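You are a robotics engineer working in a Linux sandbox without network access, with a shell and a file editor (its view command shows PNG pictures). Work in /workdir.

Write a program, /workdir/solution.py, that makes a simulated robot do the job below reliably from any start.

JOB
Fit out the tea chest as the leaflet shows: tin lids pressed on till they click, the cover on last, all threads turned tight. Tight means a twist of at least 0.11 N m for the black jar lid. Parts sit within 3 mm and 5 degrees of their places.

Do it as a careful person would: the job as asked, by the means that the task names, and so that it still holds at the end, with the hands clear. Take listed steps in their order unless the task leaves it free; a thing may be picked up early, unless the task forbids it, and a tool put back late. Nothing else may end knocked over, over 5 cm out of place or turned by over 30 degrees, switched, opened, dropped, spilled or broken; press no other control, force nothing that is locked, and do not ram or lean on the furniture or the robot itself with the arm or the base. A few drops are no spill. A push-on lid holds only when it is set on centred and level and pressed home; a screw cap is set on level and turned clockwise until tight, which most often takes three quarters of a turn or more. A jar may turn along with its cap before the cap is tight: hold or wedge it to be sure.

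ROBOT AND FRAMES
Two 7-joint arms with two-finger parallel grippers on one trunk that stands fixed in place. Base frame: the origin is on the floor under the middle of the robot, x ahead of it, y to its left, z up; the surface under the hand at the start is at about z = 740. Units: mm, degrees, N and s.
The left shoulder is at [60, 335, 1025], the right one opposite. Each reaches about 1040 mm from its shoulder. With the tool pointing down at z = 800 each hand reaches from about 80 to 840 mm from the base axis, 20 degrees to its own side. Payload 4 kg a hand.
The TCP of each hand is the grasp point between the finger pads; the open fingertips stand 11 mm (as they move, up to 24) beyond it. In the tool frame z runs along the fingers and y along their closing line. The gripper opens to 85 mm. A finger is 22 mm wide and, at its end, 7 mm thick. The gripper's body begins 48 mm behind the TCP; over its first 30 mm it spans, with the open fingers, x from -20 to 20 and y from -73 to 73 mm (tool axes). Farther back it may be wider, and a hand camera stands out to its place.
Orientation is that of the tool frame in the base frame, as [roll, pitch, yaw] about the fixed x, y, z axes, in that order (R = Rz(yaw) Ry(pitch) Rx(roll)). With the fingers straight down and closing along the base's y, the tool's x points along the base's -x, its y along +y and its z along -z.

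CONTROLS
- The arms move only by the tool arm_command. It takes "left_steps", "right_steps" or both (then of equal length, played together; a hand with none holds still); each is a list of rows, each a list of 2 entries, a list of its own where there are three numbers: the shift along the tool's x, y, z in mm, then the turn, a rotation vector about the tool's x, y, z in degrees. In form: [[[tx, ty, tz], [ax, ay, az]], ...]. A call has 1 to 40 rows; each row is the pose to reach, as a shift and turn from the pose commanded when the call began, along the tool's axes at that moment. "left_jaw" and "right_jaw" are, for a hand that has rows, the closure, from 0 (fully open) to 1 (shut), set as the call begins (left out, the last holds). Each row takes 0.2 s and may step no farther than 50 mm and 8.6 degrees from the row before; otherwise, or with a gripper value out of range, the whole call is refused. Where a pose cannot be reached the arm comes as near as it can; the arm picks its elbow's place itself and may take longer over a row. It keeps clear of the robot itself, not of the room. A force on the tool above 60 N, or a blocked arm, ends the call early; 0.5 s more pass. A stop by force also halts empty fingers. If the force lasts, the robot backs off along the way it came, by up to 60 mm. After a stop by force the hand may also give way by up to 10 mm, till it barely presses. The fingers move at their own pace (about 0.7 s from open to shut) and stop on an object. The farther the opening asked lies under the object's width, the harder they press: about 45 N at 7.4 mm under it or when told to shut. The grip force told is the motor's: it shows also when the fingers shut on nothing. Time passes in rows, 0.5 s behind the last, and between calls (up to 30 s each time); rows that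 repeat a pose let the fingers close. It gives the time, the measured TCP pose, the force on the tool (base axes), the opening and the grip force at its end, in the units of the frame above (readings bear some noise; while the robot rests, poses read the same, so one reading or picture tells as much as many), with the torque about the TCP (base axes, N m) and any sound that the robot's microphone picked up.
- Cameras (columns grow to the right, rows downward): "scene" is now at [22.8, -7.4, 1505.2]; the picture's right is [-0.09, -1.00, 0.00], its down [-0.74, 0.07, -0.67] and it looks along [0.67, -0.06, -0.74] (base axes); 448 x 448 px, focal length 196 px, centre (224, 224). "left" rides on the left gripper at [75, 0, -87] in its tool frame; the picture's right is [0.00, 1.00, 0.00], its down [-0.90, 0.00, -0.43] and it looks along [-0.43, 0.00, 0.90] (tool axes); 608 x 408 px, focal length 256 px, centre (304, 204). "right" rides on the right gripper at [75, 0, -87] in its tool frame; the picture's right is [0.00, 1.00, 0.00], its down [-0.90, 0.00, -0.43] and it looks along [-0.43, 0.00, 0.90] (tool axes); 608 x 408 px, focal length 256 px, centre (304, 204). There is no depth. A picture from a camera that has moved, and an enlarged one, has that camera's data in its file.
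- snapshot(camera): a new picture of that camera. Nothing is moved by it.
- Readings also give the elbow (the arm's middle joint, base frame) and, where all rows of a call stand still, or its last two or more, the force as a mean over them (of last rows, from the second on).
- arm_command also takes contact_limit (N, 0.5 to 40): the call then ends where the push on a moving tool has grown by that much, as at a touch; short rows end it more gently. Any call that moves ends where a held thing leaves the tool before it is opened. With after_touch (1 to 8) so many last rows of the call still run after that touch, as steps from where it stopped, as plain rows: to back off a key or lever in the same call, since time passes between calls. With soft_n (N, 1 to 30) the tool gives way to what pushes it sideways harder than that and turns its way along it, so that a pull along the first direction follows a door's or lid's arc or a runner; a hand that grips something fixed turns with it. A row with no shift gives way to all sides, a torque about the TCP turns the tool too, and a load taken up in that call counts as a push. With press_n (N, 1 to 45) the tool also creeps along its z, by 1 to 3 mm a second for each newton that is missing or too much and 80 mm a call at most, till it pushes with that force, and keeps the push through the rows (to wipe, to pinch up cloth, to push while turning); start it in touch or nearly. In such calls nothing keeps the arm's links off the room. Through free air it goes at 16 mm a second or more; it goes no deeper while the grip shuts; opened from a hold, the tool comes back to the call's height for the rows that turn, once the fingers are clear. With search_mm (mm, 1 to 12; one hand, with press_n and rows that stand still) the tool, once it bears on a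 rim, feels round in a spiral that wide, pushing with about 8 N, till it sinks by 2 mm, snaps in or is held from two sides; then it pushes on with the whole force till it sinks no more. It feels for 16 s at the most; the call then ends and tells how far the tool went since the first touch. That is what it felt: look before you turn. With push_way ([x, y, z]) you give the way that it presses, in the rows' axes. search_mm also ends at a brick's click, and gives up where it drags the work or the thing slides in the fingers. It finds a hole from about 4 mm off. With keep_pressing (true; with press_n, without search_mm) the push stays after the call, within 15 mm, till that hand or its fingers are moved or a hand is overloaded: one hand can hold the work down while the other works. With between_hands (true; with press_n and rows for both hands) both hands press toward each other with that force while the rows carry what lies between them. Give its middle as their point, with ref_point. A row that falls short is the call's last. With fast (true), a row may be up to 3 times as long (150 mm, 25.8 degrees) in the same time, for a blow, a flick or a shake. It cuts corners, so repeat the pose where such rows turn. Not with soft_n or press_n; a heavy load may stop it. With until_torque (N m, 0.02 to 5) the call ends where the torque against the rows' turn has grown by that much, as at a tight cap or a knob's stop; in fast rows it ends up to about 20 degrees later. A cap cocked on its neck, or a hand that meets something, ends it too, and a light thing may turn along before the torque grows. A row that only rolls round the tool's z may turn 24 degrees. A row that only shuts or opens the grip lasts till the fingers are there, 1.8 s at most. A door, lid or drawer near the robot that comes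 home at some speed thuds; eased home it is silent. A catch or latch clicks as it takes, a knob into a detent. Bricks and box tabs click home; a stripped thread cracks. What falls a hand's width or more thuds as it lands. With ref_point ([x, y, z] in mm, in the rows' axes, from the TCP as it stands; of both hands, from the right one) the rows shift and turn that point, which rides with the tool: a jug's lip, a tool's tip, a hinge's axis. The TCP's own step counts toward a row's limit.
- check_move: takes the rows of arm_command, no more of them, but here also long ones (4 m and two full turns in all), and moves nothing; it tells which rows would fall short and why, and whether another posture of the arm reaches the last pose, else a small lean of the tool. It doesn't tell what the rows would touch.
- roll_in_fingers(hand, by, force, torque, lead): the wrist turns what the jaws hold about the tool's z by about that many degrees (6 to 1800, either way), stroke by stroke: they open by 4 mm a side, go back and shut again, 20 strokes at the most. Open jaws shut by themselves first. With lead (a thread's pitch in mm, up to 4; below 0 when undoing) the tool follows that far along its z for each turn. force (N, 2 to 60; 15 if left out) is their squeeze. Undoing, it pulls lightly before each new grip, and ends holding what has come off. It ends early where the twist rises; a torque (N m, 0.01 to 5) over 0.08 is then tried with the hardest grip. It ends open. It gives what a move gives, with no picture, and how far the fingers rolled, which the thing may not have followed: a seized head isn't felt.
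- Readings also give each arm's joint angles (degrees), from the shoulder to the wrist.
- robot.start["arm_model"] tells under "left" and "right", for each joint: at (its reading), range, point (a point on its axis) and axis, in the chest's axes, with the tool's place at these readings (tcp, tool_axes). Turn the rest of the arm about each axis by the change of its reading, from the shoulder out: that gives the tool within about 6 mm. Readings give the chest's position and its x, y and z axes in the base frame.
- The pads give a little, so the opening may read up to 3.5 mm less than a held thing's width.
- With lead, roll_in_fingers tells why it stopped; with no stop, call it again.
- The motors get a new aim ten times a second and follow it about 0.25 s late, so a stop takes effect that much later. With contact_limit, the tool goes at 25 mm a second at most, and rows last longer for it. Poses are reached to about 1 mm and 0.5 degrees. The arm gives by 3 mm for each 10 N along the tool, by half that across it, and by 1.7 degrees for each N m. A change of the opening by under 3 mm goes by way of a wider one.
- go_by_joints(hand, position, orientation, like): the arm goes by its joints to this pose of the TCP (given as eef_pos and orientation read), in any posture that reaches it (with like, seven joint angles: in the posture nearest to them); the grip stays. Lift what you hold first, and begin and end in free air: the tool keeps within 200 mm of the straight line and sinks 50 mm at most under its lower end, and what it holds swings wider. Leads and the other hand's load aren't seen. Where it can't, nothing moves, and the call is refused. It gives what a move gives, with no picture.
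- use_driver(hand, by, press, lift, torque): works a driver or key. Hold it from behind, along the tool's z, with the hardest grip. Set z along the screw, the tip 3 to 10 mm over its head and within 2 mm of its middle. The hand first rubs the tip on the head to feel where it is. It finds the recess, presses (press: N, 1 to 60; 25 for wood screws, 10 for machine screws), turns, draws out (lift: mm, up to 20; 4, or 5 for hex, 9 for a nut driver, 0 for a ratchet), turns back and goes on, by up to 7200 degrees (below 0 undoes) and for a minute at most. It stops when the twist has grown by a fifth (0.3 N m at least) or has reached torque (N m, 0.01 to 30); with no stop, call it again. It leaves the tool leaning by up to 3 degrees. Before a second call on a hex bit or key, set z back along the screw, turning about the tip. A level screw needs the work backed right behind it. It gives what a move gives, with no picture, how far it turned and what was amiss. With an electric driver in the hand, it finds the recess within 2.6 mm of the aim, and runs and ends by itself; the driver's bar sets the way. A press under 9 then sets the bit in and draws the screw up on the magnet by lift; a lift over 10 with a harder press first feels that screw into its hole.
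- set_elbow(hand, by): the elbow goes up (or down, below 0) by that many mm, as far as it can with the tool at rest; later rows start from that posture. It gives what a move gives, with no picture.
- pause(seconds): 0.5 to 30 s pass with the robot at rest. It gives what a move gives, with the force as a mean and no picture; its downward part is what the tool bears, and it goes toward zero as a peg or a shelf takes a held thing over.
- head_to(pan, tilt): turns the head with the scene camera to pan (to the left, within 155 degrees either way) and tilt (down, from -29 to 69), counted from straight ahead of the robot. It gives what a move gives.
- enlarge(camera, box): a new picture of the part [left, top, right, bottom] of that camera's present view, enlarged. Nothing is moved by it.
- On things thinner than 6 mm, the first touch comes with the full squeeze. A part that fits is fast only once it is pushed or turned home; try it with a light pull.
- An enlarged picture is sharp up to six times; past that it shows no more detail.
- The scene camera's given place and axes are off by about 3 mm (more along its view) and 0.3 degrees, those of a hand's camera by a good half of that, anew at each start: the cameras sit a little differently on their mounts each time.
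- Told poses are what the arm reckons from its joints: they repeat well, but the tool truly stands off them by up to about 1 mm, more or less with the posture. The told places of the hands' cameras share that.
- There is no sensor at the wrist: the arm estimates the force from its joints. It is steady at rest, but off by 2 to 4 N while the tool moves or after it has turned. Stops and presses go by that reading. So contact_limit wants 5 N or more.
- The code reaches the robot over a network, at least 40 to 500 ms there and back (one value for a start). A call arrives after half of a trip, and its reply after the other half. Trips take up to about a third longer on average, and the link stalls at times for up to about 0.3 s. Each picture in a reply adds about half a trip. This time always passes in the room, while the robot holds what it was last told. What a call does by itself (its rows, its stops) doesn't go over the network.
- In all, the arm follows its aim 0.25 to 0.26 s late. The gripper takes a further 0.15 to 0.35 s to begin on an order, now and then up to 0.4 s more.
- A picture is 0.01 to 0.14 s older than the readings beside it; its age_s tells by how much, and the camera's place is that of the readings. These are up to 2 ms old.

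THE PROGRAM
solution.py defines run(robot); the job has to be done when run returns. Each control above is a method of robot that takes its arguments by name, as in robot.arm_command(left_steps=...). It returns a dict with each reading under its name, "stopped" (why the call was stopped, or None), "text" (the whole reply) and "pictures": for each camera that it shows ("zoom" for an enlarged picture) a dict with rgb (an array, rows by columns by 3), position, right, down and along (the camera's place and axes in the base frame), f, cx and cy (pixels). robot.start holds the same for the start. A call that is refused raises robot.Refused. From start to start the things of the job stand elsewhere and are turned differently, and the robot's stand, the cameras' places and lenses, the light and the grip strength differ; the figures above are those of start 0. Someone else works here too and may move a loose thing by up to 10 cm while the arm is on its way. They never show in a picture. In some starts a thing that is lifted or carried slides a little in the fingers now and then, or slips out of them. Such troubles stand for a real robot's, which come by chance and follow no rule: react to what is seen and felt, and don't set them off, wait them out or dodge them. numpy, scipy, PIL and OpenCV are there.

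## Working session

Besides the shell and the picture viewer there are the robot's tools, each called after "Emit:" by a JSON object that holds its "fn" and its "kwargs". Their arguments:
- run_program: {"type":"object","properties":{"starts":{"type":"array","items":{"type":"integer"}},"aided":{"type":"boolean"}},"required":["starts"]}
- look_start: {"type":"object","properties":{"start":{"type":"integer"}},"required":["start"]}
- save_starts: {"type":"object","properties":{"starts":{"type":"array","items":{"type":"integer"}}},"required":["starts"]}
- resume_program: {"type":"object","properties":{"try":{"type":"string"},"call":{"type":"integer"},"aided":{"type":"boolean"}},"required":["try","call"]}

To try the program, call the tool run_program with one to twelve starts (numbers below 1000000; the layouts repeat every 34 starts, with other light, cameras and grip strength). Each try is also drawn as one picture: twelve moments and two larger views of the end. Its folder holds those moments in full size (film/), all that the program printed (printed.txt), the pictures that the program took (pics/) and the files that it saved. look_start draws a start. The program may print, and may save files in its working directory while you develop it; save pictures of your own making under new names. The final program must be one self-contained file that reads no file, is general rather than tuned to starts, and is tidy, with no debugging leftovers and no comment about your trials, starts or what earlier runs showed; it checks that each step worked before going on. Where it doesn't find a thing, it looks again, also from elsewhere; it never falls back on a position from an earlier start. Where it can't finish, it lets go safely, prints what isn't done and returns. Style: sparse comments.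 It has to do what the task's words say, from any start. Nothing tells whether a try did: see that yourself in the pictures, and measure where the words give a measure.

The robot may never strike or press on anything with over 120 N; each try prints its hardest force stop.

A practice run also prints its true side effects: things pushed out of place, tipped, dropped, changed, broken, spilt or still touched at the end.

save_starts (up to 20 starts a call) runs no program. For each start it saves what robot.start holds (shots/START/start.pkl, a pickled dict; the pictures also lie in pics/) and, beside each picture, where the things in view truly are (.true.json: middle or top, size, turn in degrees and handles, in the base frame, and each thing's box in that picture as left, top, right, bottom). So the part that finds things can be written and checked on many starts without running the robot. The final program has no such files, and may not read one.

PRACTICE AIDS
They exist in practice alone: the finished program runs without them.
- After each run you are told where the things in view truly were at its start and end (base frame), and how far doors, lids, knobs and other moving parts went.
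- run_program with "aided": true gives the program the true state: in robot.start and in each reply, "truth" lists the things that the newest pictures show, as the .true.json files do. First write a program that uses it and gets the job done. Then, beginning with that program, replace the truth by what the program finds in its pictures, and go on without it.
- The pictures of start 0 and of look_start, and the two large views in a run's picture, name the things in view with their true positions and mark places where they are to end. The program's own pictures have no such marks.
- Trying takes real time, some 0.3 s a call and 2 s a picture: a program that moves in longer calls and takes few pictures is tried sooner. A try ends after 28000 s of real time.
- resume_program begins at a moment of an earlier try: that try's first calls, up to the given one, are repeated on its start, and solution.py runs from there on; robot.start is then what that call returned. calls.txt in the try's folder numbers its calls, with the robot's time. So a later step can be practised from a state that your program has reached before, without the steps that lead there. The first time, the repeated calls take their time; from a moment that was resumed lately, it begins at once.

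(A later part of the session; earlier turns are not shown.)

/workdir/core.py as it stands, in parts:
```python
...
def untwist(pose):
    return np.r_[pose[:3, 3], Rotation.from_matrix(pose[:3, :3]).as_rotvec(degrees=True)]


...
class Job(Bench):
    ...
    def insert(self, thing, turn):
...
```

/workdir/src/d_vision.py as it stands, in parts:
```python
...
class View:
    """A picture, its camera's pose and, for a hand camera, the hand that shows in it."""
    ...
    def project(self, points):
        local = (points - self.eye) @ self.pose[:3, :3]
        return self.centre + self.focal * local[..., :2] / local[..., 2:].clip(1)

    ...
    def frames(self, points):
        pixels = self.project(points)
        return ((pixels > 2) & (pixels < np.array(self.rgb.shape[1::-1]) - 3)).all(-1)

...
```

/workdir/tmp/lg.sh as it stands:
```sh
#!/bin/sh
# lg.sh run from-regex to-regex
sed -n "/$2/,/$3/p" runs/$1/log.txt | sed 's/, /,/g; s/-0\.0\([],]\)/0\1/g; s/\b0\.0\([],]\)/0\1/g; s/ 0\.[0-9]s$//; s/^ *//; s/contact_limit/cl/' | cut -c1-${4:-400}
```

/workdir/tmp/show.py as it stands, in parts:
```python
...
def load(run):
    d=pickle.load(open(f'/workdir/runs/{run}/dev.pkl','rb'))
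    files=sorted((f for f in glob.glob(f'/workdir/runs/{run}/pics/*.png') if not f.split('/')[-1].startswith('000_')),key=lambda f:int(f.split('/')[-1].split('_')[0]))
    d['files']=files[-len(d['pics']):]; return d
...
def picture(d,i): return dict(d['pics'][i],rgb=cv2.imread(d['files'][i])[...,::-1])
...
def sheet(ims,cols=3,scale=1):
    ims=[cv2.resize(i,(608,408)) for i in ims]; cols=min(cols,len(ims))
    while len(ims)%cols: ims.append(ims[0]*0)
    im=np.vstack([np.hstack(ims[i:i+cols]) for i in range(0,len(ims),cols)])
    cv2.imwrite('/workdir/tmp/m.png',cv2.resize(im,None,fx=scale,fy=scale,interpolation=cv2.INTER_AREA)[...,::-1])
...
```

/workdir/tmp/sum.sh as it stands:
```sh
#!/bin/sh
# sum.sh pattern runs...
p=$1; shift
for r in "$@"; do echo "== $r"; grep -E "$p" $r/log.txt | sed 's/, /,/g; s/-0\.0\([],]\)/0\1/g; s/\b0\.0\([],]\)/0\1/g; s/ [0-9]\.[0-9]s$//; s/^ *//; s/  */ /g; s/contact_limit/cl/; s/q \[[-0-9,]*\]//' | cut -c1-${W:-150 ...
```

```bash
cd /workdir && tmp/lg.sh 015_start12 'CHECKPOINT blue lid' 'CHECKPOINT red lid' 140 | sed 's/q \[[-0-9,]*\]//' | tail -25; W=60 tmp/sum.sh 'RESULT.*(tin|[^r] lid)' runs/015_start12 runs/015_start7; cat > tmp/dz.py <<'EOF'
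import sys,pickle,glob,collections; sys.path.insert(0,'/workdir')
from core import *
R=collections.defaultdict(list)
for run in sys.argv[1:]:
    d=pickle.load(open(run+'/dev.pkl','rb')); F=d['fits']
    for a,f in zip(F,F[1:]):
        if f['doubt'][4] and a['members'] and a['name']==f['name']:
            R[f['name'].split()[-1]+'cap'*('black' in f['name'])].append(untwist(inv(f['pivot'])@f['out']@inv(f['pose'])@f['pivot']))
for k,r in R.items(): print(k,len(r),np.median(r,0).round(2),(1.48*np.median(abs(r-np.median(r,0)),0)).round(2))
EOF
python3 tmp/dz.py runs/015_*
```

```text
FOUND cover [867. 249.] 95 0.75
PLAN blue lid 9.3 right 0
#329 t553.6 r  16 {'jaw': 0.24} [675.1,-473.1,864.4] F [-1.3,-1.0,-0.5] w 65.4 0.1 
fit121 p147 blue lid d [7.19,-4.24,-1.29,0,0,0] at [682.5,-477.2,738.7] -0.0 share 0.89 n 84 
#331 t555.2 r  4  [683.2,-478.3,834.8] F [-0.2,-0.1,-0.3] w 65.4 0.1 
#332 t559.2 r  17 {'cl': 8} [683.3,-478.0,763.7] F [-0.4,-0.6,0.4] w 65.4 0.0 
fit122 p148 blue lid d [0.07,0.14,-0.15,0,0,0] at [683.0,-477.5,739.9] -0.0 share 0.88 n 84 
#334 t561.2 r  1 {'jaw': 0.52} [683.2,-478.0,763.5] F [0,-0.5,0.2] w 49.8 20.9 
fit123 p149 blue lid d [0.2,0.15,0.08,0,0,0] at [683.3,-477.4,740.1] -0.0 share 0.80 n 82 
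#336 t563.5 r  8  [683.1,-477.5,852.7] F [0.2,1.0,-1.3] w 49.8 20.6 
fit124 p150 blue lid HELD d [0.23,0.02,-0.28,0,-0.34,0] at [682.7,-477.1,828.7] 0.0 share 0.89 n 82 
#338 t568.0 r  19  [604.0,58.8,852.7] F [-0.8,-0.4,-0.7] w 49.8 20.2 
fit125 p151 blue lid HELD d [0.28,0.03,-0.37,0,-0.79,0] at [603.9,59.5,828.9] -4.4 share 0.93 n 83 
fit126 p152 tea chest d [-0.08,-0.15,0.57,0,0,0.08] at [562.3,4.9,740.6] -3.7 share 0.70 n 781 
fit127 p153 blue tin d [-0.09,-0.03,-0.05,0,0,0] at [627.1,30.6,750.0] -4.3 share 0.97 n 63 
#342 t571.5 r  10  [627.9,29.6,838.0] F [0.9,0.6,-0.4] w 49.8 20.5 
#343 t574.1 r  10 {'cl': 8} [628.0,30.4,823.9] F [-1.2,-1.2,0.7] w 49.8 20.3  heard: snap TOUCH
LOWERED -1.1 [ 0.4  0.3  0.4 -0.2  0.1 -0.1]
#344 t575.5 r  1 {'jaw': 0.33} [628.0,30.3,823.8] F [-1.3,-1.3,0.4] w 57.4 0.1 
#345 t577.1 r  5  [627.8,29.7,853.6] F [-1.5,-0.8,-0.4] w 57.4 0.1 
#346 t578.9 r  6 {'jaw': 0.0} [627.9,29.8,888.8] F [-1.6,-0.9,0.4] w 85.1 0.0 
fit128 p154 tea chest d [-0.06,-0.22,0.26,0,0,0.24] at [562.0,4.9,740.3] -3.5 share 0.55 n 907 
fit129 p155 blue lid d [-0.94,0.25,-2.05,0,0,0] at [626.3,31.3,798.0] -4.2 share 0.73 n 84 
RESULT blue lid [ 0.1 -0.1  0.   0.  -0.  -0.1]
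CHECKPOINT red lid call 348
== runs/015_start12
RESULT yellow tin [ 1.7 -0.2 0. -0. -0. -0.3]
RESULT blue tin [ 1.3 -1.3 0. -0. -0. -0.6]
RESULT red tin [ 0.5 -1.2 0. -0. -0. -0.3]
RESULT green tin [-0.8 -0.2 -0. -0. -0. 0.4]
RESULT yellow lid [ 0.3 0.3 0. 0. 0. -0.3]
RESULT blue lid [ 0.1 -0.1 0. 0. -0. -0.1]
RESULT red lid [ 0.1 -0. 0. 0. -0. -0.3]
RESULT green lid [ 1.2 -1.6 0. 0. -0. -0. ]
== runs/015_start7
RESULT yellow tin [-0.3 -0.1 0. 0. 0. -0.3]
RESULT blue tin [-0.2 -0.7 -0. 0. 0. 0.2]
RESULT red tin [-0.7 -0.8 0. 0. 0. 0.2]
RESULT green tin [-1. -0.1 0. 0. 0. -0.2]
RESULT yellow lid [ -1. -0.7 0. 0. 0. 165.1]
RESULT blue lid [ -0.2 -1. -0. -0. 0. -179.9]
RESULT red lid [ -0.3 -0.8 0. 0. -0. 179.9]
RESULT green lid [ -0.7 -0.9 0. -0. 0. -134.9]
divider 31 [ 0.1   0.01  0.33 -0.    0.74 -0.04] [0.24 0.07 0.55 0.01 0.8  0.1 ]
jar 15 [ 0.29  0.01 -0.95  0.03  0.22  0.08] [0.27 0.01 0.49 0.02 0.2  0.09]
cup 10 [ 0.26 -0.02 -0.56 -0.   -0.02  0.  ] [0.21 0.04 0.21 0.01 0.1  0.  ]
lidcap 8 [ 0.89 -0.01 -1.89 -0.02  0.22 -0.  ] [0.21 0.02 0.53 0.01 0.53 0.  ]
strainer 8 [ 0.18 -0.01 -0.27 -0.01  0.54  0.  ] [0.35 0.03 0.38 0.02 0.22 0.  ]
tin 33 [ 0.29 -0.01 -0.75 -0.01  0.09  0.  ] [0.21 0.01 0.4  0.07 0.18 0.  ]
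lid 28 [ 0.68  0.01 -1.49 -0.   -0.38 -0.  ] [0.32 0.01 0.96 0.01 0.32 0.  ]
cover 6 [ 0.   -0.04  0.79 -0.06  0.16 -0.  ] [0.12 0.09 0.51 0.12 0.22 0.02]
```

```bash
cd /workdir && for r in 1 10 2; do grep -B1 -m2 'left arm did not' runs/015_start$r/log.txt | grep '#' | tail -1| cut -c1-330; done; grep -B4 -m1 'left arm did not' runs/015_start10/log.txt | cut -c1-130; tmp/lg.sh 015_start6 'CHECKPOINT right short' 'CHECKPOINT honey' 140 | sed 's/q \[[-0-9,]*\]//' | tail -n +12
```

```text
  #130 t236.1 l  19  [665.2, 15.3, 890.9] F [-1.1, -1.0, -1.4] w 49.9 30.0 q [95, 63, 71, 78, -1] left hand out of reach, approached as far as the arm can: row 11 (row 11: joint 1 at its end (1 is at the shoulder); short by 11.0 mm and 2.0 degrees)
  #60 t115.0 l  21  [606.5, -2.1, 874.2] F [-0.2, -1.7, 0.7] w 8.0 30.7 q [-8, 4, 1, 113, -25] left hand out of reach, approached as far as the arm can: row 18 (row 18: joint 4 at its end (1 is at the shoulder); short by 7.0 mm and 0.0 degrees)
  #266 t525.5 l  14 {'jaw': 0.0} [637.8, 126.1, 999.6] F [-1.1, -0.8, -0.2] w 85.1 0.2 q [90, 49, 69, 106, -47] left hand out of reach, approached as far as the arm can: row 11 (row 11: joint 1 at its end (1 is at the shoulder); short by 26.0 mm and 0.0 degrees)
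    fit25 p27 left short divider HELD d [0.14, -0.08, -0.39, 0.01, -3.09, -0.08] at [569.1, 330.7, 822.9] 68.3 share 0.82 n 184  0
    fit26 p27 left short divider HELD d [-7.82, 0.05, -0.49, -0.01, -0.44, 0.19] at [564.3, 318.0, 838.8] 68.6 share 0.66 n 100  0
SLID [ 0.3 -0.1 -2.4 -0.  16.6 -0.1]
  #60 t115.0 l  21  [606.5, -2.1, 874.2] F [-0.2, -1.7, 0.7] w 8.0 30.7 q [-8, 4, 1, 113, -25] left hand out of reach, approached 
TROUBLE the left arm did not get through
fit27 p27 left short divider HELD d [-0.76,0.13,-0.45,-0.01,0.11,-0.15] at [584.5,188.9,832.2] 128.2 share 0.28 n 176 BAD
fit28 p27 left short divider HELD d [0.14,0.25,-0.09,-0.01,-0.51,-0.71] at [576.1,199.1,823.8] 127.7 share 0.31 n 134 BAD
fit29 p27 left short divider HELD d [2.03,0.15,1.2,-0.02,-6.31,-0.24] at [584.0,189.4,836.5] 128.2 share 0.31 n 172 BAD
fit30 p27 left short divider HELD d [5.87,0.09,-0.08,0,-5.03,-0.35] at [566.7,211.5,821.2] 128.0 share 0.37 n 126 BAD
#60 t101.4 l  13  [628.7,-0.6,872.9] F [0.6,-1.1,-0.9] w 8.0 21.3 
fit31 p28 left short divider HELD d [1.39,0.03,-0.11,0,0.05,-0.37] at [623.8,-19.2,827.8] 74.8 share 0.14 n 138 BAD
fit32 p28 left short divider HELD d [-0.74,0.01,-0.35,0,-2.4,-0.28] at [622.1,-25.6,831.4] 74.9 share 0.09 n 174 BAD
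fit33 p28 left short divider HELD d [0.77,0.05,-0.1,0,-0.41,-0.22] at [625.4,-13.3,824.0] 75.0 share 0.13 n 120 BAD
fit34 p28 left short divider HELD d [1.97,0,-0.61,-0.01,0.83,-0.4] at [621.3,-28.4,838.6] 74.8 share 0.08 n 170 BAD
fit35 p28 left short divider HELD d [-2.4,0,-0.06,0,1.84,0.11] at [626.2,-10.9,822.2] 75.3 share 0.12 n 128 BAD
fit36 p29 tea chest d [-0.11,-0.11,-1.09,0,0,0.02] at [593.7,-12.5,738.9] -14.9 share 0.77 n 737 
#63 t104.5 l  7  [629.0,-1.6,837.7] F [0.1,-1.1,2.6] w 8.0 21.3 
#64 t109.0 l  19 {'cl': 8} [628.8,-2.5,792.6] F [-1.9,1.6,5.9] w 8.0 21.9 
LOWERED -2.1 [-1.5 -0.4 -2.1 -0.2  0.2 -0.3]
#65 t110.6 l  1 {'jaw': 0.84} [628.8,-2.7,792.6] F [0.8,2.0,-1.1] w 13.6 0.0 
#66 t112.3 l  5  [629.1,-1.6,819.2] F [0,0.6,-2.4] w 13.6 0.1 
#67 t114.1 l  6 {'jaw': 0.0} [628.8,-1.9,853.5] F [-0.4,1.1,-2.0] w 85.3 0.2 
fit37 p30 tea chest d [-0.07,0.88,-0.64,0,0,-0.06] at [593.7,-12.1,739.4] -14.9 share 0.81 n 875 
fit38 p31 left short divider d [-0.06,-0.06,-0.13,0,0,0.46] at [623.7,-22.0,749.9] 75.2 share 0.60 n 90 
RESULT right short divider [-1.7 -0.5 -0.   0.  -0.   0.2]
CHECKPOINT honey jar call 69
```

```bash
cd /workdir && python3 tmp/show.py 015_start6 25 26 31 36 37 38; python3 - <<'EOF'
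import pickle
d=pickle.load(open('/workdir/runs/015_start1/dev.pkl','rb'))
m=d['start']['arm_model']['left']
print({k:v for k,v in m.items() if k!='joints'}); 
for j in m.get('joints',[]): print(j)
print([j['range'] for j in d['start']['arm_model']['right']['joints']])
for i,(n,kw,r) in enumerate(d['calls']):
    if len(kw.get('left_steps',[]))>11 and 'contact_limit' not in kw: print(i+1,r['left_eef_pos'],r['left_orientation'],[int(a) for a in r['left_joint angles']],r['left_elbow'],'out of' in r['text'])
EOF
```

```text
{'at': [29.98, 38.85, -6.64, 43.29, 4.15, 98.08, 145.34], 'range': [[-175.0, 175.0], [-126.0, 126.0], [-175.0, 175.0], [2.0, 145.0], [-175.0, 175.0], [-117.0, 117.0], [-175.0, 175.0]], 'point': [[60.0, 330.0, -128.4], [62.7, 334.7, 0.0], [180.2, 274.2, 163.9], [290.8, 203.1, 328.2], [457.1, 80.8, 357.8], [543.4, 21.2, 372.6], [543.1, 21.0, 205.1]], 'axis': [[0.0, 0.0, -1.0], [0.4996, 0.8662, 0.0], [0.5433, -0.3134, 0.7788], [0.5743, 0.8154, -0.0725], [0.8154, -0.5618, 0.1398], [0.5675, 0.8234, -0.0009], [-0.0011, -0.0004, -1.0]], 'slides': [False, False, False, False, False, False, False], 'tcp': [542.9, 20.9, 63.1], 'tool_axes': [[-1.0, -0.0014, 0.0011], [-0.0014, 1.0, -0.0004], [-0.0011, -0.0004, -1.0]]}Traceback (most recent call last):
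  File "<stdin>", line 6, in <module>
KeyError: 'joints'
```

View /workdir/tmp/m.png

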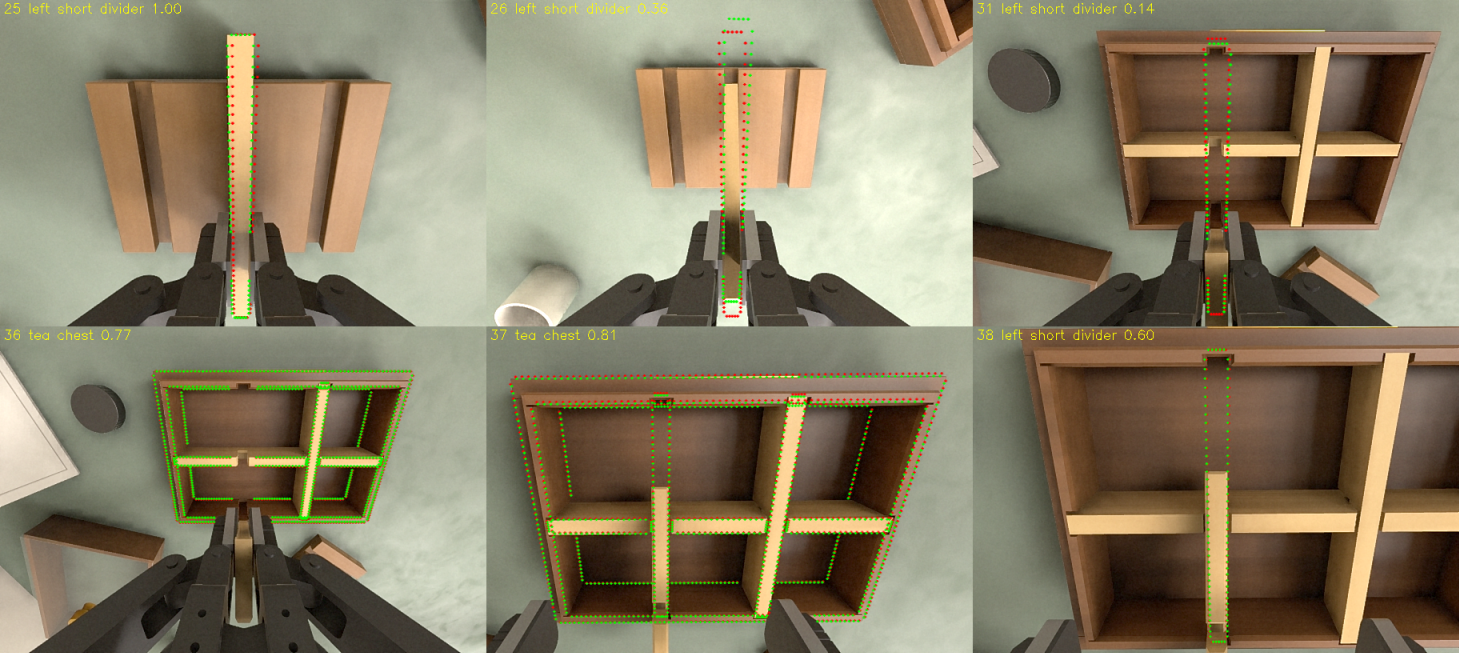

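```bash
cd /workdir && python3 - <<'EOF'
import pickle
for s,lo in ((1,0),(2,190)):
  d=pickle.load(open(f'/workdir/runs/015_start{s}/dev.pkl','rb')); k=0
  for i,(n,kw,r) in enumerate(d['calls']):
    if i>=lo and len(kw.get('left_steps',[]))>11 and 'contact_limit' not in kw and k<1: k+='out of' in r['text']; print(i+1,[int(a) for a in r['left_eef_pos']],[int(a) for a in r['left_joint angles']],[int(a) for a in r['left_elbow']],'X'*('out of' in r['text']))
EOF
tmp/lg.sh 015_start2 'held thing left' 'green tin was not' 100 | grep -v '^#' | tr '\n' ';'; grep -B2 SLID runs/015_start2/log.txt | grep -o "p[0-9]* [a-z ]* HELD\|SLID.*" | uniq | tr '\n' ';'; python3 - <<'EOF'
import sys; sys.path.insert(0,'/workdir/tmp')
from show import *
d=load('015_start2'); k=[i for i,p in enumerate(d['pics']) if p['cam']=='scene' and p['call']>252]
sheet([picture(d,i)['rgb'] for i in (k[0],k[5])],2,.7)
EOF
```

```text
1 [330, 480, 1089] [-9, 0, 20, 99, 0, 81, 131] [55, 335, 1446] 
10 [506, -147, 903] [44, 55, -6, 44, 5, 80, 85] [310, 90, 1263] 
12 [578, 156, 864] [20, 41, 4, 80, -3, 58, 68] [323, 235, 1339] 
22 [569, -75, 872] [38, 55, 1, 49, -1, 74, 56] [333, 117, 1263] 
32 [533, 171, 866] [21, 36, 4, 90, -2, 53, 68] [294, 246, 1364] 
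41 [552, -43, 871] [47, 51, 24, 61, -19, 70, -20] [286, 89, 1286] 
51 [491, 167, 865] [22, 32, 2, 98, -2, 49, 65] [269, 250, 1381] 
61 [547, -104, 872] [49, 56, 22, 48, -19, 77, -27] [293, 64, 1253] 
71 [474, -182, 876] [63, 59, 37, 47, -31, 80, -111] [228, 7, 1237] 
73 [331, 479, 1090] [60, -12, 76, 100, 12, 83, -125] [27, 408, 1437] 
96 [821, 269, 863] [167, -73, 108, 38, 71, 78, -25] [455, 401, 1148] 
105 [671, 20, 890] [175, -73, 91, 61, 75, 81, -3] [461, 349, 1150] X
195 [512, -114, 873] [37, 54, -18, 54, 15, 73, 36] [335, 130, 1272] 
197 [508, -68, 865] [58, 47, 18, 72, 1, 58, -78] [227, 69, 1309] 
206 [742, -12, 890] [28, 62, 0, 32, 2, 70, -12] [391, 160, 1219] 
218 [533, 43, 865] [53, 46, 27, 76, -5, 63, -95] [246, 85, 1311] 
227 [743, 49, 890] [19, 57, -5, 45, 2, 62, 8] [395, 219, 1255] 
252 [483, 46, 891] [78, 34, 42, 107, 6, 29, -65] [115, 92, 1367] 
255 [330, 480, 1089] [65, -17, 76, 100, 16, 84, -85] [20, 441, 1428] 
264 [689, 378, 1000] [155, -59, 108, 41, 57, 101, -15] [395, 465, 1240] 
266 [637, 126, 999] [175, -64, 90, 49, 69, 106, -47] [435, 348, 1214] X
TROUBLE the left arm did not get through;FOUND yellow lid [ 520. -160.] 0 0.89;FOUND blue lid [ 724. -110.] 0 0.86;FOUND red lid [ 480. -455.] 0 0.9;FOUND green lid [ 622. -389.] 0 0.9;FOUND cover [957. 265.] 101 0.74;TROUBLE the green tin was not found;p8 long divider HELD;SLID [-3.7 -0.4 -3.5 -0.  11.2  0.4];p9 long divider HELD;SLID [ 1.3  0.4 -9.3  0.  -5.2 -0.4];p11 long divider HELD;SLID [  2.2   0.1  -1.3   0.  -11.6   0.2];
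```

View /workdir/tmp/m.png

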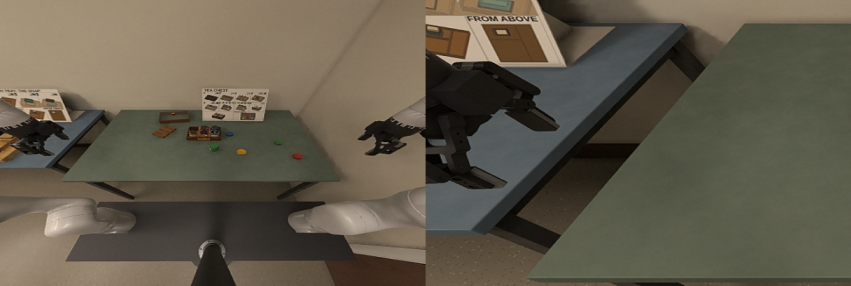

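```bash
cd /workdir && cat > tmp/slips.py <<'EOF'
import pickle,sys
for run in sys.argv[1:]:
  d=pickle.load(open(run+'/dev.pkl','rb')); C=d['calls']
  cps=sorted((c['n'],t) for t,c in d['cp'].items())
  for i,(n,kw,r) in enumerate(C):
    if isinstance(r,dict) and 'left the tool' in r['text']:
        name=[t for n,t in cps if n<=i][-1]
        T=next((c[2].get('truth') for c in C[i:] if c[1].get('camera')=='scene'),None) or []
        w=name.replace('left ','').replace('right ','').split()
        print(run[5:],i+1,name,[(t['name'],t['centre'],t['yaw'],t['tilt']) for t in T if w[0] in t['name'] and (t['name'].endswith(w[-1]) or len(w)==1)])
EOF
python3 tmp/slips.py runs/012_* runs/015_*; python3 - <<'EOF'
import sys; sys.path.insert(0,'/workdir/tmp')
from show import *
ims=[]
for run,c,P in (('015_start2',252,[551,-11,770]),('012_start3',196,[870,-159,765])):
  d=load(run)
  for cam in ('scene','left','right'):
    best=None
    for i,p in enumerate(d['pics']):
        if p['call']>c and p['cam']==cam:
            v=View(picture(d,i)); u=v.project(np.array([P],float))[0]; s=v.focal/norm(v.eye-P)
            if v.frames(np.array([P],float))[0] and (best is None or s>best[0]): best=(s,v,u)
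    if best:
        s,v,u=best; ims.append(cv2.getRectSubPix(np.uint8(v.rgb),(int(s*210),int(s*140)),tuple(map(float,u))))
sheet([cv2.resize(i,(608,408),interpolation=cv2.INTER_CUBIC) for i in ims],3,.6)
EOF
```

```text
012_start3 196 blue tin [('blue tea tin', [870.0, -159.0, 765.0], 17.0, 90)]
015_start12 241 green tin [('green tea tin', [655.0, -255.0, 770.0], -58.0, 0)]
015_start12 282 yellow lid [('yellow tin lid', [603.0, -532.0, 747.0], 135.0, 0)]
015_start2 252 green tin [('green tea tin', [551.0, -11.0, 770.0], -15.0, 180)]
```

View /workdir/tmp/m.png

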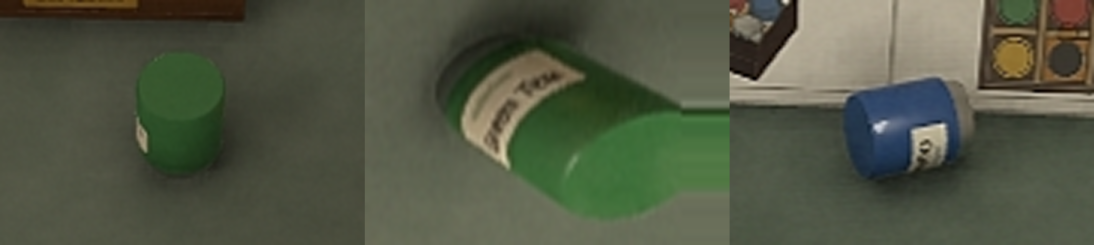

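```bash
cd /workdir && cat > tmp/dims.py <<'EOF'
import sys,pickle,glob,collections; sys.path.insert(0,'/workdir')
from core import *
from scipy.optimize import least_squares
rows=[];cams={};shapes={}
for run in sys.argv[1:]:
    d=pickle.load(open(run+'/dev.pkl','rb'))
    for f in d['fits']:
        if f['members'] and f['share']>.65 and len(f['members'])==1:
            k=f['name'].split()[-1]+'cap'*('black' in f['name'])+('long' if 'long' in f['name'] else '')+('' if f['members'][0][2] and f['pose'][2,3]<749 else '+')
            c=cams.setdefault((run,d['pics'][f['idx']]['cam']),len(cams)); s=shapes.setdefault(k,len(shapes))
            ax=f['cam'][:3,2]; top={'lid':10,'lidcap':12}.get(k.strip('+'),40)
            rows.append((c,s,(f['pose'][:3,3]+[0,0,top]-f['cam'][:3,3])@ax,(f['out']-f['pose'])[2,3]/ax[2]))
R=np.array(rows); c,s=R[:,0].astype(int),R[:,1].astype(int); nc=len(cams)
def res(x): return np.r_[R[:,3]-x[c]-x[nc+c]/100*(R[:,2]-110)-x[2*nc+1+s]/100*R[:,2]-x[2*nc],x[:2*nc]*.5]
r=least_squares(res,np.zeros(2*nc+1+len(shapes)),loss='soft_l1',f_scale=.5)
print('common',r.x[2*nc].round(2),'a',r.x[:nc].std().round(2),'f%',r.x[nc:2*nc].std().round(2),'res',np.median(abs(r.fun)).round(2))
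for k,i in shapes.items(): print(k,(s==i).sum(),'too big by %.2f%%'%r.x[2*nc+1+i],'spread',np.median(abs(r.fun[:len(R)][s==i])).round(2))
EOF
python3 tmp/dims.py runs/015_*
```

```text
common -0.25 a 0.47 f% 0.28 res 0.23
chest 21 too big by 0.74% spread 0.3
dividerlong 30 too big by 0.27% spread 0.19
dividerlong+ 10 too big by 0.18% spread 0.11
divider 63 too big by -0.20% spread 0.63
divider+ 19 too big by 0.16% spread 0.1
jar 62 too big by 0.74% spread 0.15
jar+ 17 too big by 1.03% spread 0.18
cup 30 too big by 0.36% spread 0.3
cup+ 16 too big by 0.03% spread 0.15
lidcap 24 too big by 1.81% spread 0.3
lidcap+ 32 too big by 1.14% spread 0.61
strainer 24 too big by 0.54% spread 0.2
strainer+ 8 too big by 0.37% spread 0.29
tin 144 too big by 0.86% spread 0.22
tin+ 58 too big by 0.91% spread 0.14
lid 86 too big by 1.58% spread 0.33
lid+ 23 too big by 1.89% spread 0.3
cover 17 too big by -0.29% spread 0.21
cover+ 5 too big by -0.08% spread 0.07
```

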